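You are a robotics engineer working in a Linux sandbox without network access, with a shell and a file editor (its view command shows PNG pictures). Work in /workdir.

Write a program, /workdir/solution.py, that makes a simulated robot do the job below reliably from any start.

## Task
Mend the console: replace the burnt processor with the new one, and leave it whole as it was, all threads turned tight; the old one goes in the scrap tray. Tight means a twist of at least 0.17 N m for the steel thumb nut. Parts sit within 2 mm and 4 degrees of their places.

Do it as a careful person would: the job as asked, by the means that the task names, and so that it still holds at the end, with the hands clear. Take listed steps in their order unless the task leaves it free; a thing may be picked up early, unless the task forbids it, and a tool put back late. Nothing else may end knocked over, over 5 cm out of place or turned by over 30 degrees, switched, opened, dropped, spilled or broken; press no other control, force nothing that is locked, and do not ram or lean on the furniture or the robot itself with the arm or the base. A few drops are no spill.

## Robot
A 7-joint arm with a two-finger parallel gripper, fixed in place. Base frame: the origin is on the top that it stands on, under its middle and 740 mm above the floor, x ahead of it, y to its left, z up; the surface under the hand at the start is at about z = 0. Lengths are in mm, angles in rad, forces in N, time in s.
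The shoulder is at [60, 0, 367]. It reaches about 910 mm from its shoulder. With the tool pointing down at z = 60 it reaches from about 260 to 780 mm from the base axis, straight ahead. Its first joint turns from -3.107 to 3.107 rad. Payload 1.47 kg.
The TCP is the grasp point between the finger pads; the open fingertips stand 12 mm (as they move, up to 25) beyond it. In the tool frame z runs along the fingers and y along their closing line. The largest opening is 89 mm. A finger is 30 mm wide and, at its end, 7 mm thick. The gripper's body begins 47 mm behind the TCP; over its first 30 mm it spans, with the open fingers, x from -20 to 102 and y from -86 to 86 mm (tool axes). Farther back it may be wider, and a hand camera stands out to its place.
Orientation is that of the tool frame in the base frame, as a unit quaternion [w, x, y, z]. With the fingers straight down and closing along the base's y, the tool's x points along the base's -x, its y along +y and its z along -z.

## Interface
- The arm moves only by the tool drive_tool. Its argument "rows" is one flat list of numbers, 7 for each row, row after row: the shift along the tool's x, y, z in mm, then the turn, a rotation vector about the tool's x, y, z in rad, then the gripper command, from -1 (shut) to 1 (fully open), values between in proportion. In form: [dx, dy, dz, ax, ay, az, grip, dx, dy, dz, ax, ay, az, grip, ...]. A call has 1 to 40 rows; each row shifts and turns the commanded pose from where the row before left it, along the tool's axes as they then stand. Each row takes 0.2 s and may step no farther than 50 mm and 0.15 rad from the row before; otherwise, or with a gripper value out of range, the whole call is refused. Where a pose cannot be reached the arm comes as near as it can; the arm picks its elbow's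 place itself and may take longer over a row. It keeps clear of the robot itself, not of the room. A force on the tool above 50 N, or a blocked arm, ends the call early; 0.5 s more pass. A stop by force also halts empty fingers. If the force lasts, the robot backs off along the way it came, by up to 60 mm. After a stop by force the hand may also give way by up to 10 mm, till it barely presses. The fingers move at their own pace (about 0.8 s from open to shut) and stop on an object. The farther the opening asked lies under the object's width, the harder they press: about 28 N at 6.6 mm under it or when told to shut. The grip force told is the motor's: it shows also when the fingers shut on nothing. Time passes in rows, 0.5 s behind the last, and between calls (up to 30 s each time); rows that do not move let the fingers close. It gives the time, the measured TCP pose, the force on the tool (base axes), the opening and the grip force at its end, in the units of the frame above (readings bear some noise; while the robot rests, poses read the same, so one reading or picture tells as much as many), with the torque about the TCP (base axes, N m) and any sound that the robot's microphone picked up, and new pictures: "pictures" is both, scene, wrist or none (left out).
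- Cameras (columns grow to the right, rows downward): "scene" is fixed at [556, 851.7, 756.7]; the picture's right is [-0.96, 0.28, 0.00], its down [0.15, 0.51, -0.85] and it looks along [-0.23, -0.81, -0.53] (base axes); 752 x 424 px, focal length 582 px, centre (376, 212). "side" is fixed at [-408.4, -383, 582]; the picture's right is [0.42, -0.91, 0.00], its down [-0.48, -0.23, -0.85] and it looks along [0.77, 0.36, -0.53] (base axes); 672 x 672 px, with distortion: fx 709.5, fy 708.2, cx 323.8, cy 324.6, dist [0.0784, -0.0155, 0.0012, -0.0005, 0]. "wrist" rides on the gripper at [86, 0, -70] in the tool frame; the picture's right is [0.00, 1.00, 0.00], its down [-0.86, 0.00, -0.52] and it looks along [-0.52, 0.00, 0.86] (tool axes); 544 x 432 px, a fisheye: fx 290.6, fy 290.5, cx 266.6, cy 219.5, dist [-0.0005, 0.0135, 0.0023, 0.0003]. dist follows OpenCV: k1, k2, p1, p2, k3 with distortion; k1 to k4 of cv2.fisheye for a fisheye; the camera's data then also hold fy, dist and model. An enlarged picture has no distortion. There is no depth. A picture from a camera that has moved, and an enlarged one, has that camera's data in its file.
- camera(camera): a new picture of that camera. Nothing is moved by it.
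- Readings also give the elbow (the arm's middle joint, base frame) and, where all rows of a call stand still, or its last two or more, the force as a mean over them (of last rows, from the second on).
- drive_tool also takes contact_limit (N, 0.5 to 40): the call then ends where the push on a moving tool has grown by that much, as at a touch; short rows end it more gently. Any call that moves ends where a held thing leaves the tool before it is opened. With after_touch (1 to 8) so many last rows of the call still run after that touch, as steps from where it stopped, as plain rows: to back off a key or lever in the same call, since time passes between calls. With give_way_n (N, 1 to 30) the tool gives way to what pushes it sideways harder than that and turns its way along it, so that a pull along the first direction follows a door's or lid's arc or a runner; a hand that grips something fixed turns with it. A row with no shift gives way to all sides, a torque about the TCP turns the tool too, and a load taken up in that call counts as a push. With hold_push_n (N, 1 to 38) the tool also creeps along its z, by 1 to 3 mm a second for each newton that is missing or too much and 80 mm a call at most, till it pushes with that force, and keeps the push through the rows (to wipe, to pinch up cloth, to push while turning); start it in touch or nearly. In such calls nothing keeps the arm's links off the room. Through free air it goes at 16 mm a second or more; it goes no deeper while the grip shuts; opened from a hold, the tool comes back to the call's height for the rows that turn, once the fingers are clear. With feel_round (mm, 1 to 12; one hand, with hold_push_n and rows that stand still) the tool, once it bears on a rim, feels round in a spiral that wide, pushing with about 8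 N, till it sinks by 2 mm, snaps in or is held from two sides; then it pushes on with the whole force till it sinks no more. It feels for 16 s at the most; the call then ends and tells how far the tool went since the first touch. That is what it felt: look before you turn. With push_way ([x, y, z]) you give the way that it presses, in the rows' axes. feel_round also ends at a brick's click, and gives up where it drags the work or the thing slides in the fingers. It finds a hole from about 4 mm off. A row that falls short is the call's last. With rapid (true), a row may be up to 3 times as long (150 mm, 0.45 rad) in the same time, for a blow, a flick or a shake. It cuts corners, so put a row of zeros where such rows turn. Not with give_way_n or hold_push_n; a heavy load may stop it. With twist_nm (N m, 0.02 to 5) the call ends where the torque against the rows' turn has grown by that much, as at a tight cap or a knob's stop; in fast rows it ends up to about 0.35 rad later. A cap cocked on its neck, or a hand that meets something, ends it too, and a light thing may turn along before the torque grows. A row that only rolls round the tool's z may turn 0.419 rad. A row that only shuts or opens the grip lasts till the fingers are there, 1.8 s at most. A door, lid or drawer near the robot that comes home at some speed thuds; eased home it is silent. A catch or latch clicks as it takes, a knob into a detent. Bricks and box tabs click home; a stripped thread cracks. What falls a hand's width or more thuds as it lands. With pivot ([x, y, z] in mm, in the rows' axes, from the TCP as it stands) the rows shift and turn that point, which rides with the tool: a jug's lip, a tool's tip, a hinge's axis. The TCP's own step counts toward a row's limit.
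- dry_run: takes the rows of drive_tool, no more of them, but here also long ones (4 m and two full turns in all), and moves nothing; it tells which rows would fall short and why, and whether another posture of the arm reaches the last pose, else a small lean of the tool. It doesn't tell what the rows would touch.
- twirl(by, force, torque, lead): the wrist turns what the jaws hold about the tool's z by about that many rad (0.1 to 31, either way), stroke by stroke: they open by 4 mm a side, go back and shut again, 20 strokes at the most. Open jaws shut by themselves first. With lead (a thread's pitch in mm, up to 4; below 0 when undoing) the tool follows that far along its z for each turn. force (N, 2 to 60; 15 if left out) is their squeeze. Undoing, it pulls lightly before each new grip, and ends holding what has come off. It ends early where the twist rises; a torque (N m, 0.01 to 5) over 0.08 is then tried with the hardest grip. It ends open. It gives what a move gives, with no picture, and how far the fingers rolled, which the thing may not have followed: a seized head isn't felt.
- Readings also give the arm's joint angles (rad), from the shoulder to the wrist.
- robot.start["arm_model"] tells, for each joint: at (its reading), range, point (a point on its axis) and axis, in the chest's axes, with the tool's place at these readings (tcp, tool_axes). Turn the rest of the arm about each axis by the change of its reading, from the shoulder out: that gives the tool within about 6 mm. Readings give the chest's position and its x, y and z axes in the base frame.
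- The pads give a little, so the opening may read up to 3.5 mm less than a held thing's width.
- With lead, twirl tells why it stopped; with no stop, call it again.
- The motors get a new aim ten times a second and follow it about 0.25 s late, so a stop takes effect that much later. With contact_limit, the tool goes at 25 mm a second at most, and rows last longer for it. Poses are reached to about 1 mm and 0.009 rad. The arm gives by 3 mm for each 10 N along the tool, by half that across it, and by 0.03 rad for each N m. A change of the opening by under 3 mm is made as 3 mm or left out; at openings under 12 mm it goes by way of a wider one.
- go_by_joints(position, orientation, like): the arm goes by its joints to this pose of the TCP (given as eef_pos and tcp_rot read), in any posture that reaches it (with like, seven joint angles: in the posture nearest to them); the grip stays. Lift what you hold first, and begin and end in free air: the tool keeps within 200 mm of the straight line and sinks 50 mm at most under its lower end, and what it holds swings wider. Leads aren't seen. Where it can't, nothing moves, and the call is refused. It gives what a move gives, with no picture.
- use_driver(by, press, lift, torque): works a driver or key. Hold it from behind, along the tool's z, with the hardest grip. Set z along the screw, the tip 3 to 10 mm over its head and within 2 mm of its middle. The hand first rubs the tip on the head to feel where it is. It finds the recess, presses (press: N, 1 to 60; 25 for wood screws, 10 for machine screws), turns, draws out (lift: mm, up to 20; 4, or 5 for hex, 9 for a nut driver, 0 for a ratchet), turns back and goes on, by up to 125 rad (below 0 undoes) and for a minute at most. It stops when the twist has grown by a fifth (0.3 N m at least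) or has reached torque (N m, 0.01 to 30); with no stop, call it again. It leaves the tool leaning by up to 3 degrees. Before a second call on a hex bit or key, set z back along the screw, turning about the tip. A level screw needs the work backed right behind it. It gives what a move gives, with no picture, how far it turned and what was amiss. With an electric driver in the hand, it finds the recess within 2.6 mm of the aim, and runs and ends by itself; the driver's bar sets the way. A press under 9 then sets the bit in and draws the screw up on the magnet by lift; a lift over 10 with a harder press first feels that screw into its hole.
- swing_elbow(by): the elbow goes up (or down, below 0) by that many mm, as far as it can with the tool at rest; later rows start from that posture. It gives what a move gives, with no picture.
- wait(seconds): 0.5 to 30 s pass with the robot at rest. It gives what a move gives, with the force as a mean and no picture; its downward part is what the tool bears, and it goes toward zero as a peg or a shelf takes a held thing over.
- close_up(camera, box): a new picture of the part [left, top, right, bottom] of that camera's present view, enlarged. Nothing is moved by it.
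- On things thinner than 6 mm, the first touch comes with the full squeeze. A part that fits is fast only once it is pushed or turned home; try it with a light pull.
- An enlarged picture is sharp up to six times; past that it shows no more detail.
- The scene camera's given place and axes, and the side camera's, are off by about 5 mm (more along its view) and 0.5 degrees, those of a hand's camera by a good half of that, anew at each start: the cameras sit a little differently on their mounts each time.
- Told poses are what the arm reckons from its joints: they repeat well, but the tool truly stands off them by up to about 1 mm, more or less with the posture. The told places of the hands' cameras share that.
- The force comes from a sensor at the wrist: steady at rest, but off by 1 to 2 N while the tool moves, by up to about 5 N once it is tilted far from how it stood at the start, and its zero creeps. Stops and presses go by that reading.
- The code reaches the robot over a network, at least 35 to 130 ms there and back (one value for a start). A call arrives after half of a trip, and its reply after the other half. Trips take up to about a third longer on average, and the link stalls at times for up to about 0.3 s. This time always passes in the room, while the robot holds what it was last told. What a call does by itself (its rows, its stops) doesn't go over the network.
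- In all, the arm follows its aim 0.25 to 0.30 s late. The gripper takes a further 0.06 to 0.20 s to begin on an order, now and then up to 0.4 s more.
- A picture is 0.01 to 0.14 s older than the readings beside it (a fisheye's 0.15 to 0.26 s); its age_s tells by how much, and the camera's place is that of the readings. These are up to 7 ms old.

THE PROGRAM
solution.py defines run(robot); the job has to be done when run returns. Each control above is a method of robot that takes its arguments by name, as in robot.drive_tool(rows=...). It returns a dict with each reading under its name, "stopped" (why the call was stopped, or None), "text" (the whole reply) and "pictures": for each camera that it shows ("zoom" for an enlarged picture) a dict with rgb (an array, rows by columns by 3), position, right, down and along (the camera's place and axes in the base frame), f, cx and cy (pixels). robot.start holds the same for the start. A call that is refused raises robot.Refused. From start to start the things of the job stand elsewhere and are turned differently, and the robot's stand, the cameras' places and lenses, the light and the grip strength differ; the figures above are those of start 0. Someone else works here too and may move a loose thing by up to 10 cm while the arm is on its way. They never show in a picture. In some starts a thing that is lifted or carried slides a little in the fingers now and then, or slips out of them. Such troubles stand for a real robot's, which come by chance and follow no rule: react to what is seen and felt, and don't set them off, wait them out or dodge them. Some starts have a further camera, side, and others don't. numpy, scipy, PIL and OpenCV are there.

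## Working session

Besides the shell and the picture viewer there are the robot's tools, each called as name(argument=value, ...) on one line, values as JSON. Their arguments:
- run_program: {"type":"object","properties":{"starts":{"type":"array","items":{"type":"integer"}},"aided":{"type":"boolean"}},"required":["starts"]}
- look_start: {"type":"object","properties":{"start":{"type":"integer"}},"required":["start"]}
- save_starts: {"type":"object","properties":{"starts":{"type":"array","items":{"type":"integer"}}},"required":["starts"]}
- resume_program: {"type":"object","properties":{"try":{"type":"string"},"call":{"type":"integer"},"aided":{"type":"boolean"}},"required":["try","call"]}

Start 0 reads:
time: 0.0
eef_pos: [422.4, -218.5, 351.9]
tcp_rot: [0.0, 0.0, 1.0, 0.0]
ft_force: [-0.1, -0.2, -0.1]
ft_torque: [0.03, -0.01, 0.0]
grip_width: 88.7
grasp_force: 0.1
joint angles: [-0.806, -0.175, 0.246, 2.152, 0.047, 1.161, 2.56]
elbow: [68.8, 10.0, 664.0]
chest position: [-0.2, -0.2, 367.0]
chest axes: [[1.0, -0.0002, 0.0], [0.0002, 1.0, 0.0], [0.0, 0.0, 1.0]]
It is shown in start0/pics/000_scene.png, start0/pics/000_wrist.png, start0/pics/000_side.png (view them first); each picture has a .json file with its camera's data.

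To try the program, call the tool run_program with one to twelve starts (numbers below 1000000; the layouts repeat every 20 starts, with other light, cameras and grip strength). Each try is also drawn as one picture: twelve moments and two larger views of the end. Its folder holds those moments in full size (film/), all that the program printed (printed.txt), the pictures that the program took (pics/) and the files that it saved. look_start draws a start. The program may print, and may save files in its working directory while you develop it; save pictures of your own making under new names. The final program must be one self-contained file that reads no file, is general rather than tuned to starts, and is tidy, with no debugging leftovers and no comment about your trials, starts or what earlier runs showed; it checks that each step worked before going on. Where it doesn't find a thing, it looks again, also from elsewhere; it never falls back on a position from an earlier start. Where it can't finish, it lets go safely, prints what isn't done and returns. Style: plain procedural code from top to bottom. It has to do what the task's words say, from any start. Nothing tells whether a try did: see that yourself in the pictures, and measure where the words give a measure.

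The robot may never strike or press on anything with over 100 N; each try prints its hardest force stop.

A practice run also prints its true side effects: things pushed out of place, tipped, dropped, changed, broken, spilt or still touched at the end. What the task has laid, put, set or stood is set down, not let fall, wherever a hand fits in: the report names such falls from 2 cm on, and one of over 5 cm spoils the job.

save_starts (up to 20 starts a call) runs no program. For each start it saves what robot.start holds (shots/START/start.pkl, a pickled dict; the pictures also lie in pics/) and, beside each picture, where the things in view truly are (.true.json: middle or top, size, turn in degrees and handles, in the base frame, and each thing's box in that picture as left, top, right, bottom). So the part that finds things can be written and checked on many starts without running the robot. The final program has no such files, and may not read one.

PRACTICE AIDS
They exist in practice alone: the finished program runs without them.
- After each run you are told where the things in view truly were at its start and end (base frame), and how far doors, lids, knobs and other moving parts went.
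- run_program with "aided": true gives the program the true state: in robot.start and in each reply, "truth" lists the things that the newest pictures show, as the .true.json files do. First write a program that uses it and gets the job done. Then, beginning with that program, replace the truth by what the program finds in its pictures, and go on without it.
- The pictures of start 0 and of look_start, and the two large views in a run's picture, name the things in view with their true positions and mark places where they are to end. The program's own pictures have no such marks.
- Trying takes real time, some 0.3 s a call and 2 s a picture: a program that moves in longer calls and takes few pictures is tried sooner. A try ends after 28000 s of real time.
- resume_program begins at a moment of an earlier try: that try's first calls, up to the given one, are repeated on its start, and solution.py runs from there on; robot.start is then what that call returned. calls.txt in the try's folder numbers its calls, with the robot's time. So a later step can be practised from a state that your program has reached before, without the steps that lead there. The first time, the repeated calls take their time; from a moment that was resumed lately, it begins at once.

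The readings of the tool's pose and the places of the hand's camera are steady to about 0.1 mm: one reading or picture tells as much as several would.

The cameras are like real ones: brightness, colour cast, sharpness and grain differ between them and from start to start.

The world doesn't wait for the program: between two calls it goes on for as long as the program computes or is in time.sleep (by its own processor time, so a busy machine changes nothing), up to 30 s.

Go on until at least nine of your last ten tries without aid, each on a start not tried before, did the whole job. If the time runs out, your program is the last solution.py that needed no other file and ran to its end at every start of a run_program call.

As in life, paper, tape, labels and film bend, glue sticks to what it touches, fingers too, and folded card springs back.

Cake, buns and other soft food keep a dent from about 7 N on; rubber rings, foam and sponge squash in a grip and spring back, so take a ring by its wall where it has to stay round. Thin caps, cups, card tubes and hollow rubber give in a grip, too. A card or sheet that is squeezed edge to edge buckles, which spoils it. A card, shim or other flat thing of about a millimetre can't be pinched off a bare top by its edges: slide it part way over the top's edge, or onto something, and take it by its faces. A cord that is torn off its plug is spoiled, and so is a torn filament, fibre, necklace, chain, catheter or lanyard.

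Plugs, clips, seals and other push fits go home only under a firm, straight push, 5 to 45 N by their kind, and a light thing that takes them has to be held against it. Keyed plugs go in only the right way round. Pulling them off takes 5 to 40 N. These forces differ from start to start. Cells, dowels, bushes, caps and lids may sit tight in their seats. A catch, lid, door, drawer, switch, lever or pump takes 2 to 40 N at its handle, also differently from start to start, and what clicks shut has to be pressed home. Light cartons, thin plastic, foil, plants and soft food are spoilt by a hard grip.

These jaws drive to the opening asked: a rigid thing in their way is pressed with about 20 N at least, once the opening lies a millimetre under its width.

```bash
cd /workdir; ls -laR . | head -50; cat start0/pics/*.json; nproc; free -g; python3 -c "import cv2, numpy, scipy, PIL; print(cv2.__version__, numpy.__version__, scipy.__version__, PIL.__version__)"; python3 --version
```

```text
.:
total 16
drwxr-xr-x  4 agent agent 4096 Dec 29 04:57 .
drwxr-xr-x 22 root  root  4096 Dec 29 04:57 ..
drwxr-xr-x  2 agent agent 4096 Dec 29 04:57 pics
drwxr-xr-x  3 agent agent 4096 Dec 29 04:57 start0

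./pics:
total 8
drwxr-xr-x 2 agent agent 4096 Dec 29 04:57 .
drwxr-xr-x 4 agent agent 4096 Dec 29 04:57 ..

./start0:
total 12
drwxr-xr-x 3 agent agent 4096 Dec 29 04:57 .
drwxr-xr-x 4 agent agent 4096 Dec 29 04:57 ..
drwxr-xr-x 2 agent agent 4096 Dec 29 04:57 pics

./start0/pics:
total 1468
drwxr-xr-x 2 agent agent   4096 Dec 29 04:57 .
drwxr-xr-x 3 agent agent   4096 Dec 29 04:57 ..
-rw-r--r-- 1 agent agent    191 Jan  1  1970 000_scene.json
-rw-r--r-- 1 agent agent 494119 Jan  1  1970 000_scene.png
-rw-r--r-- 1 agent agent    276 Jan  1  1970 000_side.json
-rw-r--r-- 1 agent agent 610170 Jan  1  1970 000_side.png
-rw-r--r-- 1 agent agent    269 Jan  1  1970 000_wrist.json
-rw-r--r-- 1 agent agent 373414 Jan  1  1970 000_wrist.png
{"position": [556.0, 851.7, 756.7], "right": [-0.9609, 0.277, 0.0], "down": [0.1468, 0.5092, -0.848], "along": [-0.2349, -0.8148, -0.53], "f": 582.5, "cx": 376.0, "cy": 212.0, "age_s": 0.119}{"position": [-408.4, -383.0, 582.0], "right": [0.4238, -0.9058, 0.0], "down": [-0.4836, -0.2262, -0.8456], "along": [0.7659, 0.3583, -0.5339], "f": 709.5, "cx": 323.8, "cy": 324.6, "fy": 708.2, "dist": [0.0784, -0.0155, 0.0012, -0.0005, 0], "model": "radial", "age_s": 0.108}{"position": [336.1, -217.6, 421.7], "right": [0.0009, 1.0, 0.0011], "down": [0.8555, -0.0013, 0.5179], "along": [0.5179, 0.0005, -0.8555], "f": 290.6, "cx": 266.6, "cy": 219.5, "fy": 290.5, "dist": [-0.0005, 0.0135, 0.0023, 0.0003], "model": "fisheye", "age_s": 0.233}2
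               total        used        free      shared  buff/cache   available
Mem:               3           0           3           0           0           3
Swap:              0           0           0
4.12.0 2.3.5 1.16.1 12.3.0
Python 3.13.15
```

View /workdir/start0/pics/000_scene.png

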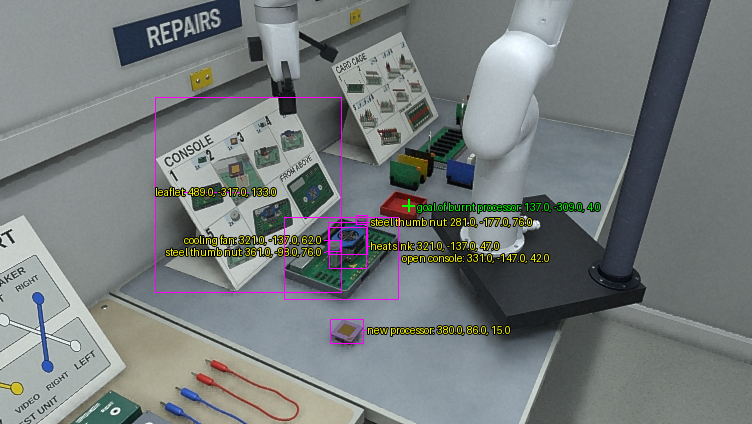

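View /workdir/start0/pics/000_wrist.png

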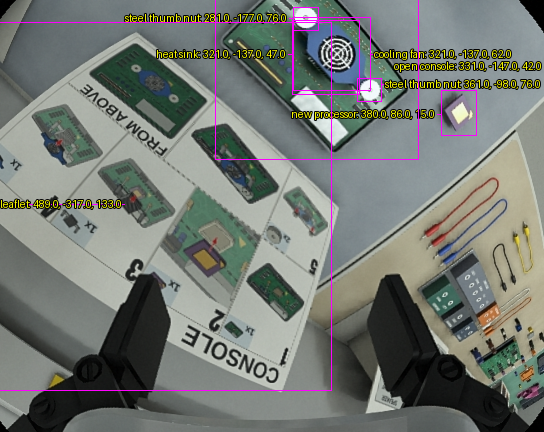

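View /workdir/start0/pics/000_side.png

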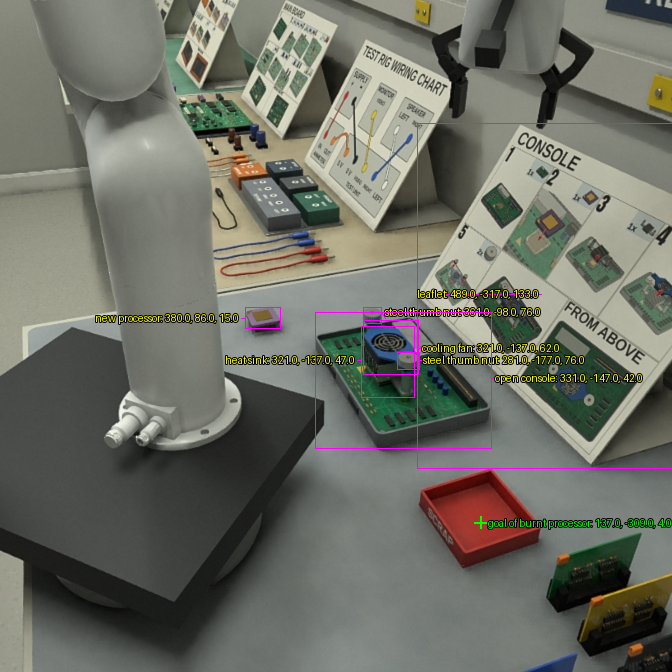

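save_starts(starts=[0,1,2,3,4,5,6,7,8,9,10,11,12,13,14,15,16,17,18,19])

```text
shots/0: start.pkl, pics/000_scene.true.json, pics/000_wrist.true.json, pics/000_side.true.json
shots/1: start.pkl, pics/000_scene.true.json, pics/000_wrist.true.json, pics/000_side.true.json
shots/2: start.pkl, pics/000_scene.true.json, pics/000_wrist.true.json, pics/000_side.true.json
shots/3: start.pkl, pics/000_scene.true.json, pics/000_wrist.true.json, pics/000_side.true.json
shots/4: start.pkl, pics/000_scene.true.json, pics/000_wrist.true.json, pics/000_side.true.json
shots/5: start.pkl, pics/000_scene.true.json, pics/000_wrist.true.json, pics/000_side.true.json
shots/6: start.pkl, pics/000_scene.true.json, pics/000_wrist.true.json, pics/000_side.true.json
shots/7: start.pkl, pics/000_scene.true.json, pics/000_wrist.true.json, pics/000_side.true.json
shots/8: start.pkl, pics/000_scene.true.json, pics/000_wrist.true.json, pics/000_side.true.json
shots/9: start.pkl, pics/000_scene.true.json, pics/000_wrist.true.json, pics/000_side.true.json
shots/10: start.pkl, pics/000_scene.true.json, pics/000_wrist.true.json, pics/000_side.true.json
shots/11: start.pkl, pics/000_scene.true.json, pics/000_wrist.true.json, pics/000_side.true.json
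shots/12: start.pkl, pics/000_scene.true.json, pics/000_wrist.true.json, pics/000_side.true.json
shots/13: start.pkl, pics/000_scene.true.json, pics/000_wrist.true.json, pics/000_side.true.json
shots/14: start.pkl, pics/000_scene.true.json, pics/000_wrist.true.json, pics/000_side.true.json
shots/15: start.pkl, pics/000_scene.true.json, pics/000_wrist.true.json, pics/000_side.true.json
shots/16: start.pkl, pics/000_scene.true.json, pics/000_wrist.true.json, pics/000_side.true.json
shots/17: start.pkl, pics/000_scene.true.json, pics/000_wrist.true.json, pics/000_side.true.json
shots/18: start.pkl, pics/000_scene.true.json, pics/000_wrist.true.json, pics/000_side.true.json
shots/19: start.pkl, pics/000_scene.true.json, pics/000_wrist.true.json, pics/000_side.true.json
```

```bash
cd /workdir; ls shots/0 shots/0/pics; cat shots/0/pics/*.true.json; echo; python3 -c "
import pickle
d=pickle.load(open('shots/0/start.pkl','rb'))
for k,v in d.items():
    if k=='pictures':
        for c,p in v.items():
            print(c,{a:(b if a!='rgb' else b.shape) for a,b in p.items()})
    else: print(k,repr(v))
"
```

```text
shots/0:
pics
start.pkl

shots/0/pics:
000_scene.json
000_scene.png
000_scene.true.json
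000_side.json
000_side.png
000_side.true.json
000_wrist.json
000_wrist.png
000_wrist.true.json
{"time_s": 0.0, "things": [{"name": "new processor", "centre": [380.0, 86.0, 15.0], "size": [44.0, 44.0, 9.0], "yaw": -135.0, "tilt": 0, "foot_top_z": [10.0, 19.0], "box": [330, 319, 363, 343]}, {"name": "heat sink", "centre": [321.0, -137.0, 47.0], "size": [128.0, 52.0, 37.0], "yaw": -135.0, "tilt": 0, "foot_top_z": [29.0, 66.0], "box": [329, 227, 366, 268]}, {"name": "cooling fan", "centre": [321.0, -137.0, 62.0], "size": [132.0, 50.0, 15.0], "yaw": -135.0, "tilt": 0, "foot_top_z": [55.0, 70.0], "box": [328, 222, 367, 254]}, {"name": "steel thumb nut", "centre": [361.0, -98.0, 76.0], "size": [25.0, 25.0, 13.0], "yaw": -135.0, "tilt": 0, "foot_top_z": [70.0, 83.0], "box": [328, 240, 340, 251]}, {"name": "steel thumb nut", "centre": [281.0, -177.0, 76.0], "size": [25.0, 25.0, 13.0], "yaw": -135.0, "tilt": 0, "foot_top_z": [70.0, 83.0], "box": [356, 215, 367, 224]}, {"name": "scrap tray", "top": [137.0, -309.0, 4.0], "size": [84.0, 84.0], "yaw": 47.0}, {"name": "leaflet", "centre": [489.0, -317.0, 133.0], "size": [420.0, 193.0, 265.0], "yaw": -133.0, "tilt": 0, "foot_top_z": [0.0, 265.0], "box": [155, 97, 341, 292]}, {"name": "open console", "centre": [331.0, -147.0, 42.0], "size": [230.0, 156.0, 83.0], "yaw": -135.0, "tilt": 0, "foot_top_z": [0.0, 83.0], "box": [284, 217, 398, 299]}]}{"time_s": 0.0, "things": [{"name": "new processor", "centre": [380.0, 86.0, 15.0], "size": [44.0, 44.0, 9.0], "yaw": -135.0, "tilt": 0, "foot_top_z": [10.0, 19.0], "box": [245, 307, 280, 328]}, {"name": "heat sink", "centre": [321.0, -137.0, 47.0], "size": [128.0, 52.0, 37.0], "yaw": -135.0, "tilt": 0, "foot_top_z": [29.0, 66.0], "box": [361, 326, 414, 397]}, {"name": "cooling fan", "centre": [321.0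, -137.0, 62.0], "size": [132.0, 50.0, 15.0], "yaw": -135.0, "tilt": 0, "foot_top_z": [55.0, 70.0], "box": [363, 320, 418, 374]}, {"name": "steel thumb nut", "centre": [361.0, -98.0, 76.0], "size": [25.0, 25.0, 13.0], "yaw": -135.0, "tilt": 0, "foot_top_z": [70.0, 83.0], "box": [363, 307, 381, 323]}, {"name": "steel thumb nut", "centre": [281.0, -177.0, 76.0], "size": [25.0, 25.0, 13.0], "yaw": -135.0, "tilt": 0, "foot_top_z": [70.0, 83.0], "box": [397, 352, 419, 369]}, {"name": "scrap tray", "top": [137.0, -309.0, 4.0], "size": [84.0, 84.0], "yaw": 47.0}, {"name": "leaflet", "centre": [489.0, -317.0, 133.0], "size": [420.0, 193.0, 265.0], "yaw": -133.0, "tilt": 0, "foot_top_z": [0.0, 265.0], "box": [417, 123, 674, 468]}, {"name": "open console", "centre": [331.0, -147.0, 42.0], "size": [230.0, 156.0, 83.0], "yaw": -135.0, "tilt": 0, "foot_top_z": [0.0, 83.0], "box": [315, 312, 491, 448]}]}{"time_s": 0.0, "things": [{"name": "new processor", "centre": [380.0, 86.0, 15.0], "size": [44.0, 44.0, 9.0], "yaw": -135.0, "tilt": 0, "foot_top_z": [10.0, 19.0], "box": [441, 90, 476, 135]}, {"name": "heat sink", "centre": [321.0, -137.0, 47.0], "size": [128.0, 52.0, 37.0], "yaw": -135.0, "tilt": 0, "foot_top_z": [29.0, 66.0], "box": [292, 20, 359, 94]}, {"name": "cooling fan", "centre": [321.0, -137.0, 62.0], "size": [132.0, 50.0, 15.0], "yaw": -135.0, "tilt": 0, "foot_top_z": [55.0, 70.0], "box": [293, 17, 370, 90]}, {"name": "steel thumb nut", "centre": [361.0, -98.0, 76.0], "size": [25.0, 25.0, 13.0], "yaw": -135.0, "tilt": 0, "foot_top_z": [70.0, 83.0], "box": [357, 78, 381, 101]}, {"name": "steel thumb nut", "centre": [281.0, -177.0, 76.0], "size": [25.0, 25.0, 13.0], "yaw": -135.0, "tilt": 0, "foot_top_z": [70.0, 83.0], "box": [293, 7, 318, 30]}, {"name": "scrap tray", "top":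 [137.0, -309.0, 4.0], "size": [84.0, 84.0], "yaw": 47.0}, {"name": "leaflet", "centre": [489.0, -317.0, 133.0], "size": [420.0, 193.0, 265.0], "yaw": -133.0, "tilt": 0, "foot_top_z": [0.0, 265.0], "box": [-37, 22, 331, 390]}, {"name": "open console", "centre": [331.0, -147.0, 42.0], "size": [230.0, 156.0, 83.0], "yaw": -135.0, "tilt": 0, "foot_top_z": [0.0, 83.0], "box": [215, -35, 418, 159]}]}
stopped None
text 'time: 0.0\neef_pos: [422.4, -218.5, 351.9]\ntcp_rot: [0.0, 0.0, 1.0, 0.0]\nft_force: [-0.1, -0.2, -0.1]\nft_torque: [0.03, -0.01, 0.0]\ngrip_width: 88.7\ngrasp_force: 0.1\njoint angles: [-0.806, -0.175, 0.246, 2.152, 0.047, 1.161, 2.56]\nelbow: [68.8, 10.0, 664.0]\nchest position: [-0.2, -0.2, 367.0]\nchest axes: [[1.0, -0.0002, 0.0], [0.0002, 1.0, 0.0], [0.0, 0.0, 1.0]]'
time 0.0
eef_pos [422.4, -218.5, 351.9]
tcp_rot [0.0, 0.0, 1.0, 0.0]
ft_force [-0.1, -0.2, -0.1]
ft_torque [0.03, -0.01, 0.0]
grip_width 88.7
grasp_force 0.1
joint angles [-0.806, -0.175, 0.246, 2.152, 0.047, 1.161, 2.56]
elbow [68.8, 10.0, 664.0]
chest position [-0.2, -0.2, 367.0]
chest axes [[1.0, -0.0002, 0.0], [0.0002, 1.0, 0.0], [0.0, 0.0, 1.0]]
scene {'position': array([556. , 851.7, 756.7]), 'right': array([-0.9609,  0.277 ,  0.    ]), 'down': array([ 0.1468,  0.5092, -0.848 ]), 'along': array([-0.2349, -0.8148, -0.53  ]), 'f': 582.5, 'cx': 376.0, 'cy': 212.0, 'age_s': 0.119, 'rgb': (424, 752, 3)}
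wrist {'position': array([ 336.1, -217.6,  421.7]), 'right': array([9.0e-04, 1.0e+00, 1.1e-03]), 'down': array([ 0.8555, -0.0013,  0.5179]), 'along': array([ 5.179e-01,  5.000e-04, -8.555e-01]), 'f': 290.6, 'cx': 266.6, 'cy': 219.5, 'fy': 290.5, 'dist': array([-0.0005,  0.0135,  0.0023,  0.0003]), 'model': 'fisheye', 'age_s': 0.233, 'rgb': (432, 544, 3)}
side {'position': array([-408.4, -383. ,  582. ]), 'right': array([ 0.4238, -0.9058,  0.    ]), 'down': array([-0.4836, -0.2262, -0.8456]), 'along': array([ 0.7659,  0.3583, -0.5339]), 'f': 709.5, 'cx': 323.8, 'cy': 324.6, 'fy': 708.2, 'dist': array([ 0.0784, -0.0155,  0.0012, -0.0005,  0.    ]), 'model': 'radial', 'age_s': 0.108, 'rgb': (672, 672, 3)}
arm_model {'at': [-0.80547, -0.17506, 0.24679, 2.15164, 0.04695, 1.16012, 2.56075], 'range': [[-3.05433, 3.05433], [-2.02458, 2.05949], [-3.05433, 3.05433], [-0.05236, 3.15905], [-3.05433, 3.05433], [-1.65806, 3.10669], [-3.05433, 3.05433]], 'point': [[60.0, 0.0, 0.0], [60.0, 0.0, 0.0], [24.7, 36.8, 288.6], [68.6, 9.5, 297.4], [359.0, -176.8, 231.7], [359.0, -176.8, 231.7], [422.5, -218.5, 134.7]], 'axis': [[0.0, 0.0, 1.0], [0.7212, 0.6927, 0.0], [-0.1206, 0.1256, 0.9847], [0.5327, 0.8452, -0.0425], [0.7665, -0.5032, -0.3992], [0.549, 0.8358, 0.0004], [0.0003, 0.0003, -1.0]], 'slides': [False, False, False, False, False, False, False], 'tcp': [422.5, -218.4, -15.1], 'tool_axes': [[-1.0, 0.0003, -0.0003], [0.0003, 1.0, 0.0003], [0.0003, 0.0003, -1.0]]}
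```

```bash
cd /workdir; cat > tab.py <<'E'
import json,pickle,glob
for s in range(20):
    d=pickle.load(open(f'shots/{s}/start.pkl','rb'))
    th={}
    for f in sorted(glob.glob(f'shots/{s}/pics/*.true.json')):
        for t in json.load(open(f))['things']:
            k=(t['name'],tuple(t.get('centre',t.get('top'))))
            th[k]=t
    print('--',s,d['eef_pos'],d['tcp_rot'],list(d['pictures']),[ (c,[round(x) for x in p['position']], p['rgb'].shape[:2], round(p['f'])) for c,p in d['pictures'].items()])
    for k,t in th.items():
        print('    ',k[0],k[1],t['size'],t['yaw'],t.get('foot_top_z'))
E
python3 tab.py
```

```text
-- 0 [422.4, -218.5, 351.9] [0.0, 0.0, 1.0, 0.0] ['scene', 'wrist', 'side'] [('scene', [556, 852, 757], (424, 752), 582), ('wrist', [336, -218, 422], (432, 544), 291), ('side', [-408, -383, 582], (672, 672), 710)]
     new processor (380.0, 86.0, 15.0) [44.0, 44.0, 9.0] -135.0 [10.0, 19.0]
     heat sink (321.0, -137.0, 47.0) [128.0, 52.0, 37.0] -135.0 [29.0, 66.0]
     cooling fan (321.0, -137.0, 62.0) [132.0, 50.0, 15.0] -135.0 [55.0, 70.0]
     steel thumb nut (361.0, -98.0, 76.0) [25.0, 25.0, 13.0] -135.0 [70.0, 83.0]
     steel thumb nut (281.0, -177.0, 76.0) [25.0, 25.0, 13.0] -135.0 [70.0, 83.0]
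     scrap tray (137.0, -309.0, 4.0) [84.0, 84.0] 47.0 None
     leaflet (489.0, -317.0, 133.0) [420.0, 193.0, 265.0] -133.0 [0.0, 265.0]
     open console (331.0, -147.0, 42.0) [230.0, 156.0, 83.0] -135.0 [0.0, 83.0]
-- 1 [452.3, -96.9, 290.2] [-0.001, -0.001, 1.0, 0.0] ['scene', 'wrist', 'side'] [('scene', [983, 170, 734], (424, 752), 582), ('wrist', [367, -98, 360], (432, 544), 291), ('side', [-35, 78, 734], (672, 672), 916)]
     new processor (730.0, -208.0, 15.0) [44.0, 44.0, 9.0] -180.0 [10.0, 19.0]
     heat sink (530.0, -324.0, 47.0) [128.0, 52.0, 37.0] 180.0 [29.0, 66.0]
     cooling fan (530.0, -324.0, 62.0) [132.0, 50.0, 15.0] -180.0 [55.0, 70.0]
     steel thumb nut (586.0, -324.0, 76.0) [25.0, 25.0, 13.0] -180.0 [70.0, 83.0]
     steel thumb nut (474.0, -324.0, 76.0) [25.0, 25.0, 13.0] -180.0 [70.0, 83.0]
     scrap tray (315.0, -254.0, 4.0) [84.0, 84.0] 32.0 None
     scrap tray (315.0, -254.0, 11.0) [90.0, 90.0, 22.0] -148.0 [0.0, 22.0]
     open console (530.0, -338.0, 42.0) [230.0, 156.0, 83.0] -180.0 [0.0, 83.0]
-- 2 [230.2, 455.1, 322.9] [0.0, -0.001, 1.0, 0.0] ['scene', 'wrist', 'side'] [('scene', [-131, 1064, 588], (424, 752), 582), ('wrist', [143, 454, 393], (432, 544), 291), ('side', [555, 806, 861], (672, 672), 589)]
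     new processor (208.0, 630.0, 15.0) [44.0, 44.0, 9.0] -90.0 [10.0, 19.0]
     heat sink (324.0, 430.0, 47.0) [128.0, 52.0, 37.0] -90.0 [29.0, 66.0]
     cooling fan (324.0, 430.0, 62.0) [132.0, 50.0, 15.0] -90.0 [55.0, 70.0]
     steel thumb nut (324.0, 486.0, 76.0) [25.0, 25.0, 13.0] -90.0 [70.0, 83.0]
     steel thumb nut (324.0, 374.0, 76.0) [25.0, 25.0, 13.0] -90.0 [70.0, 83.0]
     scrap tray (452.0, 194.0, 4.0) [84.0, 84.0] 92.0 None
     open console (338.0, 430.0, 42.0) [230.0, 156.0, 83.0] -90.0 [0.0, 83.0]
     leaflet (553.0, 476.0, 133.0) [420.0, 193.0, 265.0] -95.0 [0.0, 265.0]
-- 3 [465.8, 261.2, 317.9] [0.0, 0.001, 1.0, 0.0] ['scene', 'wrist', 'side'] [('scene', [312, 718, 609], (424, 752), 582), ('wrist', [380, 262, 388], (432, 544), 291), ('side', [-630, -384, 788], (672, 672), 916)]
     new processor (416.0, 122.0, 15.0) [44.0, 44.0, 9.0] -135.0 [10.0, 19.0]
     heat sink (356.0, -102.0, 47.0) [128.0, 52.0, 37.0] -135.0 [29.0, 66.0]
     cooling fan (356.0, -102.0, 62.0) [132.0, 50.0, 15.0] -135.0 [55.0, 70.0]
     steel thumb nut (396.0, -62.0, 76.0) [25.0, 25.0, 13.0] -135.0 [70.0, 83.0]
     steel thumb nut (317.0, -141.0, 76.0) [25.0, 25.0, 13.0] -135.0 [70.0, 83.0]
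     scrap tray (226.0, -249.0, 4.0) [84.0, 84.0] 17.0 NoneTraceback (most recent call last):
  File "/workdir/tab.py", line 11, in <module>
    print('    ',k[0],k[1],t['size'],t['yaw'],t.get('foot_top_z'))
                           ~^^^^^^^^
KeyError: 'size'
```

```bash
cd /workdir; cat > tab.py <<'E'
import json,pickle,glob
for s in range(20):
    d=pickle.load(open(f'shots/{s}/start.pkl','rb'))
    th={}
    for f in sorted(glob.glob(f'shots/{s}/pics/*.true.json')):
        for t in json.load(open(f))['things']:
            k=(t['name'],tuple(t.get('centre',t.get('top',[]))))
            th[k]=t
    print('--',s,d['eef_pos'],[ (c,[round(x) for x in p['position']], round(p['f'])) for c,p in d['pictures'].items() if c!='wrist'])
    o=[]
    for k,t in th.items():
        if k[0] in('steel thumb nut','heat sink','open console'): 
            if k[0]=='open console' and t['size']!=[230,156,83]: o.append(str(t))
            continue
        o.append(f"{k[0]} {[int(x) for x in k[1]]} y{t.get('yaw')}" if k[1] else str(t))
    print('    ','; '.join(o))
E
python3 tab.py
python3 -c "
from PIL import Image
import glob
ims=[Image.open(f'shots/{s}/pics/000_scene.png') for s in range(20)]
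for j in range(2):
    W=Image.new('RGB',(3*600,4*338))
    for i,im in enumerate(ims[j*10:j*10+10]): W.paste(im.resize((600,338)),((i%3)*600,(i//3)*338))
    W.save(f'/tmp/sc{j}.png')
"
```

```text
-- 0 [422.4, -218.5, 351.9] [('scene', [556, 852, 757], 582), ('side', [-408, -383, 582], 710)]
     new processor [380, 86, 15] y-135.0; cooling fan [321, -137, 62] y-135.0; scrap tray [137, -309, 4] y47.0; leaflet [489, -317, 133] y-133.0
-- 1 [452.3, -96.9, 290.2] [('scene', [983, 170, 734], 582), ('side', [-35, 78, 734], 916)]
     new processor [730, -208, 15] y-180.0; cooling fan [530, -324, 62] y-180.0; scrap tray [315, -254, 4] y32.0; scrap tray [315, -254, 11] y-148.0
-- 2 [230.2, 455.1, 322.9] [('scene', [-131, 1064, 588], 582), ('side', [555, 806, 861], 589)]
     new processor [208, 630, 15] y-90.0; cooling fan [324, 430, 62] y-90.0; scrap tray [452, 194, 4] y92.0; leaflet [553, 476, 133] y-95.0
-- 3 [465.8, 261.2, 317.9] [('scene', [312, 718, 609], 582), ('side', [-630, -384, 788], 916)]
     new processor [416, 122, 15] y-135.0; cooling fan [356, -102, 62] y-135.0; scrap tray [226, -249, 4] y17.0; red patch lead [585, 219, 3] yNone; blue patch lead [634, 268, 3] yNone; red plug [650, 129, 6] y45.0; red plug [674, 153, 6] y45.0; blue plug [699, 179, 6] y45.0; yellow plug [644, 424, 6] y-45.0; yellow plug [668, 400, 6] y-45.0; blue plug [723, 203, 6] y45.0
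-- 4 [443.8, -132.8, 320.4] [('scene', [695, 816, 658], 546), ('side', [443, 353, 974], 653)]
     new processor [663, 369, 15] y-135.0; cooling fan [604, 146, 62] y-135.0; scrap tray [460, 38, 4] y42.0; memory card [380, -141, 37] y-135.0; sound card [348, -173, 37] y-135.0; processor card [316, -205, 37] y-135.0; leaflet [704, -106, 133] y-134.0; video card [231, -106, 37] y-135.0; scrap tray [460, 38, 11] y-138.0; leaflet [330, -486, 133] y-135.0
-- 5 [428.7, -24.6, 327.7] [('scene', [191, 455, 748], 541), ('side', [-240, -315, 748], 916)]
     new processor [380, 86, 15] y-135.0; cooling fan [321, -137, 62] y-135.0; scrap tray [137, -253, 4] y41.0; leaflet [508, -277, 133] y-129.0; red plug [614, 94, 6] y45.0; red patch lead [549, 183, 3] yNone; red plug [639, 118, 6] y45.0; blue plug [664, 143, 6] y45.0; blue patch lead [598, 233, 3] yNone
-- 6 [505.1, -173.4, 271.1] [('scene', [597, 893, 726], 575), ('side', [1118, 716, 1127], 916)]
     new processor [734, 440, 15] y-135.0; cooling fan [675, 216, 62] y-135.0; scrap tray [453, 108, 4] y49.0; sound card [418, -102, 37] y-135.0; memory card [450, -70, 37] y-135.0; processor card [387, -134, 37] y-135.0; leaflet [401, -415, 133] y-135.0; video card [302, -35, 37] y-135.0; leaflet [773, 9, 133] y-133.0; scrap tray [453, 108, 11] y-131.0; guide comb [179, -179, 18] y-135.0; guide comb [147, -147, 18] y-135.0
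-- 7 [144.8, 369.4, 356.0] [('scene', [-189, 798, 753], 554), ('side', [90, 717, 1278], 916)]
     new processor [208, 630, 15] y-90.0; cooling fan [324, 430, 62] y-90.0; scrap tray [297, 210, 4] y66.0; scrap tray [297, 210, 11] y-114.0
-- 8 [433.8, -162.2, 359.9] [('scene', [447, 515, 644], 535), ('side', [117, -338, 1302], 916)]
     new processor [310, 86, 15] y-135.0; cooling fan [250, -137, 62] y-135.0; scrap tray [99, -274, 4] y17.0; leaflet [445, -283, 133] y-136.0
-- 9 [259.9, 346.1, 307.1] [('scene', [697, 1243, 807], 582), ('side', [1200, 451, 651], 633)]
     new processor [734, 440, 15] y-135.0; cooling fan [675, 216, 62] y-135.0; scrap tray [465, 107, 4] y58.0; scrap tray [465, 107, 11] y-122.0
-- 10 [455.8, 80.6, 286.8] [('scene', [1052, 43, 724], 528), ('side', [89, 231, 724], 714)]
     new processor [730, -208, 15] y-180.0; cooling fan [530, -324, 62] y-180.0; scrap tray [313, -285, 4] y13.0
-- 11 [457.6, -71.1, 313.1] [('scene', [598, 588, 586], 554), ('side', [-19, 43, 939], 885)]
     new processor [416, 122, 15] y-135.0; cooling fan [356, -102, 62] y-135.0; scrap tray [245, -278, 4] y54.0; leaflet [534, -251, 133] y-135.0; red plug [650, 129, 6] y45.0; scrap tray [245, -278, 11] y-126.0; red plug [674, 153, 6] y45.0; red patch lead [585, 219, 3] yNone
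-- 12 [242.8, -381.4, 284.3] [('scene', [1297, 279, 878], 582), ('side', [1220, -389, 1082], 916)]
     new processor [730, -208, 15] y-180.0; cooling fan [530, -324, 62] y-180.0; scrap tray [276, -365, 4] y8.0; memory card [169, -368, 37] y-180.0; sound card [124, -368, 37] y-180.0; scrap tray [276, -365, 11] y-172.0; processor card [79, -368, 37] y-180.0; video card [89, -238, 37] y-180.0; leaflet [549, -555, 133] y-177.0; leaflet [-110, -577, 133] y180.0
-- 13 [462.0, -27.6, 280.0] [('scene', [255, 630, 700], 557), ('side', [155, 91, 1007], 734)]
     new processor [380, 157, 15] y-135.0; cooling fan [321, -67, 62] y-135.0; scrap tray [181, -285, 4] y18.0; leaflet [506, -234, 133] y-137.0; red plug [615, 165, 6] y45.0; red plug [639, 189, 6] y45.0; red patch lead [549, 254, 3] yNone; blue plug [664, 214, 6] y45.0; blue plug [688, 238, 6] y45.0
-- 14 [235.0, 293.7, 259.1] [('scene', [727, 818, 652], 550), ('side', [216, 532, 1245], 916)]
     new processor [663, 369, 15] y-135.0; cooling fan [604, 146, 62] y-135.0; scrap tray [382, 68, 4] y29.0; scrap tray [382, 68, 11] y-151.0
-- 15 [369.8, 365.6, 285.9] [('scene', [649, 876, 633], 580), ('side', [388, -342, 748], 730)]
     new processor [663, 369, 15] y-135.0; cooling fan [604, 146, 62] y-135.0; scrap tray [458, 11, 4] y61.0
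-- 16 [436.1, 308.3, 348.8] [('scene', [901, 851, 761], 582), ('side', [-62, -532, 617], 686)]
     new processor [451, 157, 15] y-135.0; cooling fan [392, -67, 62] y-135.0; burnt processor [392, -67, 24] y-135.0; scrap tray [240, -208, 4] y53.0; red patch lead [620, 254, 3] yNone; blue patch lead [669, 303, 3] yNone; red plug [685, 165, 6] y45.0
-- 17 [349.5, -360.4, 339.6] [('scene', [489, 648, 670], 582), ('side', [-264, -350, 671], 887)]
     new processor [451, 157, 15] y-135.0; cooling fan [392, -67, 62] y-135.0; scrap tray [197, -147, 4] y51.0; leaflet [538, -264, 133] y-138.0; memory card [167, -353, 37] y-135.0; sound card [136, -385, 37] y-135.0; processor card [104, -417, 37] y-135.0; scrap tray [197, -147, 11] y-129.0
-- 18 [443.5, -132.4, 297.6] [('scene', [-282, 499, 675], 582), ('side', [176, -147, 1327], 916)]
     new processor [158, 280, 15] y-90.0; cooling fan [274, 80, 62] y-90.0; scrap tray [318, -165, 4] y86.0; scrap tray [318, -165, 11] y-94.0; memory card [318, -281, 37] y-90.0; leaflet [524, 117, 133] y-90.0; sound card [318, -326, 37] y-90.0; processor card [318, -371, 37] y-90.0; video card [188, -361, 37] y-90.0
-- 19 [425.6, -258.6, 367.2] [('scene', [384, 437, 854], 434), ('side', [-54, -407, 854], 804)]
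     new processor [380, 157, 15] y-135.0; cooling fan [321, -67, 62] y-135.0; scrap tray [234, -296, 4] y51.0; leaflet [545, -207, 133] y-135.0; scrap tray [234, -296, 11] y-129.0
```

View /tmp/sc0.png

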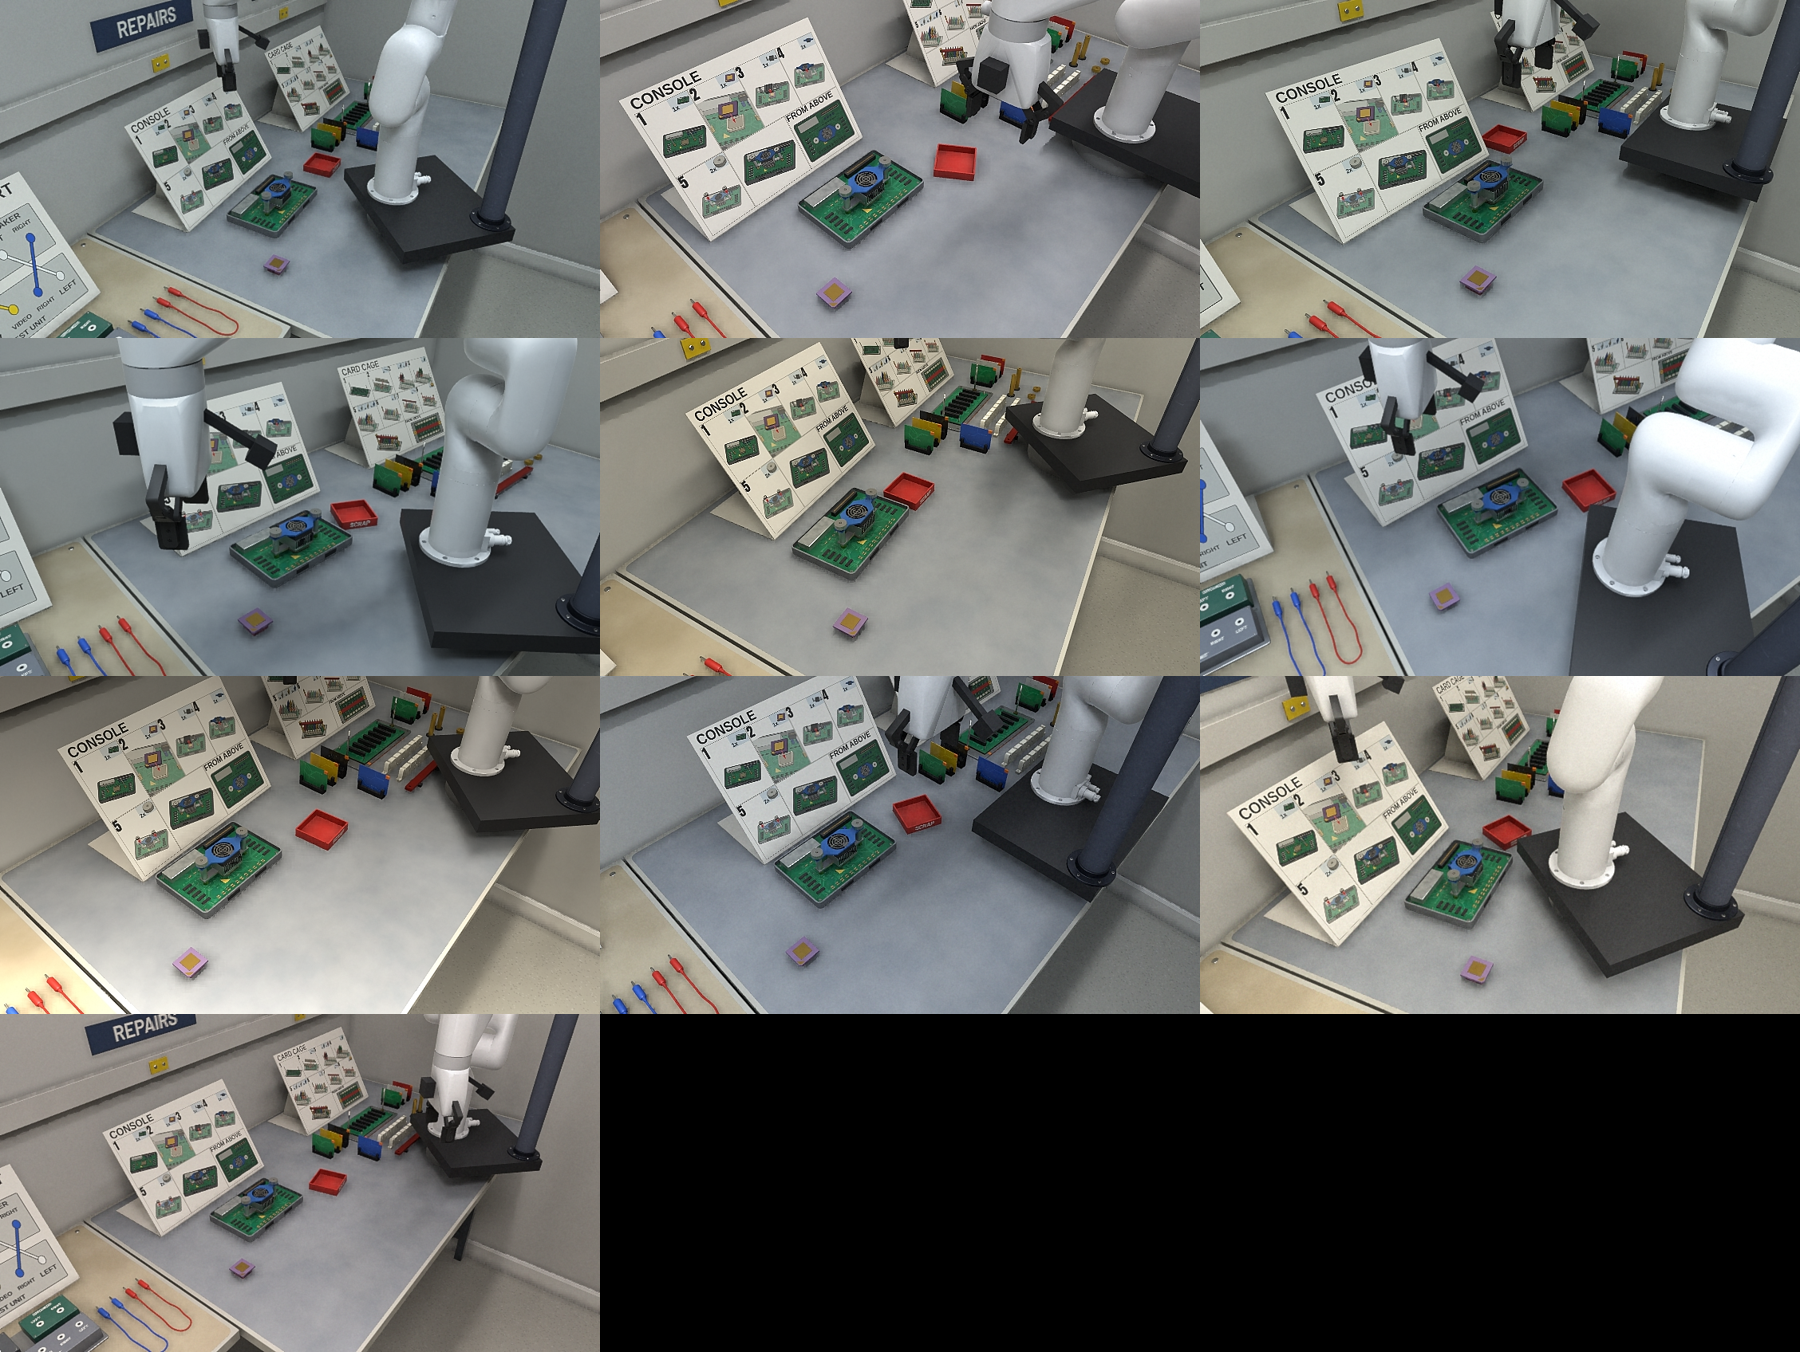

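```bash
cd /workdir; cat > lib0.py <<'E'
import numpy as np, cv2, pickle
from scipy.spatial.transform import Rotation as Rot
S={}
def note(r):
    S['r']=r
    S['p']=np.array(r['eef_pos'],float); q=r['tcp_rot']; S['R']=Rot.from_quat([q[1],q[2],q[3],q[0]]).as_matrix()
    return r
def down(yaw,tilt=0.0):
    # tool x heading = yaw
    c,s=np.cos(yaw),np.sin(yaw)
    R=np.array([[c,s,0],[s,-c,0],[0,0,-1.]])
    return R@Rot.from_rotvec([0,tilt,0]).as_matrix()
def rows_to(p0,R0,p1,R1,grip,step=45,turn=0.14):
    rv=Rot.from_matrix(R0.T@R1).as_rotvec(); d=np.array(p1,float)-p0
    n=max(1,int(np.ceil(max(np.linalg.norm(d)/step,np.linalg.norm(rv)/turn))))
    rows=[];R=R0.copy()
    for i in range(n):
        rows.append(list(R.T@d/n)+list(rv/n)+[grip]); R=R@Rot.from_rotvec(rv/n).as_matrix()
    return rows
def move(robot,p,R=None,grip=1,step=45,**k):
    R=S['R'] if R is None else R
    rows=rows_to(S['p'],S['R'],p,R,grip,step)
    for i in range(0,len(rows),40):
        r=note(robot.drive_tool(rows=[float(x) for row in rows[i:i+40] for x in row],**k))
        if r['stopped']: print('STOP',r['stopped']); break
    return r
def thing(r,name):
    return [t for t in r['truth'] if t['name']==name]
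E
cat lib0.py > solution.py; cat >> solution.py <<'E'
def run(robot):
    r=note(robot.start)
    print(r['truth'])
    z=robot.close_up(camera='scene',box=[150,90,350,300]); print(z['text']); print({k:(v if k!='rgb' else v.shape) for k,v in z['pictures']['zoom'].items()})
    z=robot.close_up(camera='scene',box=[280,200,400,305])
    z=robot.close_up(camera='side',box=[310,290,500,460])
    z=robot.close_up(camera='side',box=[235,295,295,345])
    z=robot.close_up(camera='wrist',box=[150,170,280,320]); print(z['text']); print({k:(v if k!='rgb' else v.shape) for k,v in z['pictures']['zoom'].items()})
    z=robot.close_up(camera='wrist',box=[0,20,345,400])
    yaw=np.radians(135)
    r=move(robot,[340,-156,200],down(yaw),pictures='wrist'); print(r['text'])
    z=robot.close_up(camera='wrist',box=[150,80,390,320])
    r=move(robot,[340,-156,130],down(yaw),pictures='wrist'); print(r['text'])
    z=robot.close_up(camera='wrist',box=[130,80,410,360])
    r=move(robot,[380,86,130],down(yaw),pictures='wrist'); print(r['text'])
    r=move(robot,[380,86,50],down(yaw),pictures='wrist'); print(r['text'])
    z=robot.close_up(camera='wrist',box=[190,140,350,300])
    print(r.keys())
E
```

```text
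(no output)
```

run_program(starts=[0], aided=true)

```text
start 0: the program ran to its end; ended at 7 s after 13 calls; force stops 0; side effects: none; picture: runs/002_start0/film.png
truly, at the start (base frame, mm): new processor middle [380.0, 86.0, 15.0], turned -135.0 degrees; heat sink middle [321.0, -137.0, 47.0], turned -135.0 degrees; cooling fan middle [321.0, -137.0, 62.0], turned -135.0 degrees; steel thumb nut middle [361.0, -98.0, 76.0], turned -135.0 degrees; steel thumb nut middle [281.0, -177.0, 76.0], turned -135.0 degrees; scrap tray top [137.0, -309.0, 4.0], turned 47.0 degrees; leaflet middle [489.0, -317.0, 133.0], turned -133.0 degrees; open console middle [331.0, -147.0, 42.0], turned -135.0 degrees
truly, at the end (base frame, mm): new processor middle [380.0, 86.0, 15.0], turned -135.0 degrees; heat sink middle [321.0, -137.0, 47.0], turned -135.0 degrees; cooling fan middle [321.0, -137.0, 62.0], turned -135.0 degrees; steel thumb nut middle [361.0, -98.0, 76.0], turned -135.0 degrees; steel thumb nut middle [281.0, -177.0, 76.0], turned -135.0 degrees; burnt processor middle [321.0, -137.0, 24.0], turned -135.0 degrees; scrap tray top [137.0, -309.0, 4.0], turned 47.0 degrees; open console middle [331.0, -147.0, 42.0], turned -135.0 degrees; red patch lead middle [549.0, 183.0, 3.0]; red plug middle [614.0, 94.0, 6.0], turned 45.0 degrees; red plug middle [639.0, 118.0, 6.0], turned 45.0 degrees; blue patch lead middle [598.0, 233.0, 3.0]; blue plug middle [664.0, 143.0, 6.0], turned 45.0 degrees; blue plug middle [688.0, 167.0, 6.0], turned 45.0 degrees; leaflet middle [489.0, -317.0, 133.0], turned -133.0 degrees; yellow plug middle [632.0, 365.0, 6.0], turned -45.0 degrees
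array([ 336.2, -217.5,  421.7]), 'right': array([7.0e-04, 1.0e+00, 1.2e-03]), 'down': array([ 0.8555, -0.0012,  0.5179]), 'along': array([ 5.179e-01,  6.000e-04, -8.555e-01]), 'f': 964.9, 'cx': 462.1, 'cy': 175.2, 'age_s': 0.23, 'rgb': (544, 544, 3)}
time: 2.6
eef_pos: [339.5, -156.2, 199.9]
tcp_rot: [0.0, 0.385, 0.923, -0.001]
ft_force: [0.3, -0.1, -0.1]
ft_torque: [0.01, 0.04, 0.0]
grip_width: 88.7
grasp_force: 0.0
joint angles: [-1.344, -0.426, 0.881, 2.723, 0.476, 0.759, 3.065]
elbow: [79.0, 97.3, 648.0]
joints allow a turn about the tool's z of: [0.349, -6.283]
chest position: [-0.2, -0.2, 367.0]
chest axes: [[1.0, 0.0, 0.0], [0.0, 1.0, 0.0], [0.0, 0.0, 1.0]]
time: 3.9
eef_pos: [341.1, -155.4, 130.4]
tcp_rot: [0.001, 0.38, 0.925, 0.002]
ft_force: [0.0, -0.2, -0.4]
ft_torque: [0.04, -0.01, 0.0]
grip_width: 88.7
grasp_force: 0.0
joint angles: [-1.848, -0.206, 1.44, 2.763, 0.489, 0.452, 3.063]
elbow: [125.1, 37.0, 655.1]
joints allow a turn about the tool's z of: [0.349, -6.283]
chest position: [-0.2, -0.2, 367.0]
chest axes: [[1.0, 0.0, 0.0], [0.0, 1.0, 0.0], [0.0, 0.0, 1.0]]
time: 5.8
eef_pos: [373.2, 37.1, 128.8]
tcp_rot: [-0.002, 0.365, 0.931, 0.002]
ft_force: [0.2, -0.1, 0.2]
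ft_torque: [0.02, 0.02, 0.0]
grip_width: 88.7
grasp_force: 0.0
joint angles: [-1.311, -1.304, 1.56, 2.67, 1.438, 1.344, 3.063]
elbow: [37.8, 287.0, 445.0]
out of reach, approached as far as the arm can: row 5 (row 5: joint 7 at its end (1 is at the shoulder); short by 9.0 mm and 0.035 rad)
joints allow a turn about the tool's z of: [0.0, -6.283]
chest position: [-0.2, -0.2, 367.0]
chest axes: [[1.0, 0.0001, 0.0], [-0.0001, 1.0, 0.0], [0.0, 0.0, 1.0]]
time: 6.7
eef_pos: [373.5, 42.9, 119.4]
tcp_rot: [-0.002, 0.364, 0.932, 0.003]
ft_force: [0.1, -0.2, -0.1]
ft_torque: [0.02, 0.0, 0.0]
grip_width: 88.7
grasp_force: 0.0
joint angles: [-1.304, -1.482, 1.58, 2.663, 1.539, 1.494, 3.06]
elbow: [34.0, 295.1, 393.0]
out of reach, approached as far as the arm can: row 1 (row 1: joint 7 at its end (1 is at the shoulder); short by 19.0 mm and 0.017 rad)
joints allow a turn about the tool's z of: [0.0, -6.109]
chest position: [-0.2, -0.2, 367.0]
chest axes: [[1.0, 0.0, 0.0], [0.0, 1.0, 0.0], [0.0, 0.0, 1.0]]
dict_keys(['stopped', 'text', 'time', 'eef_pos', 'tcp_rot', 'ft_force', 'ft_torque', 'grip_width', 'grasp_force', 'joint angles', 'elbow', 'out of reach, approached as far as the arm can', "joints allow a turn about the tool's z of", 'chest position', 'chest axes', 'truth', 'pictures'])
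```

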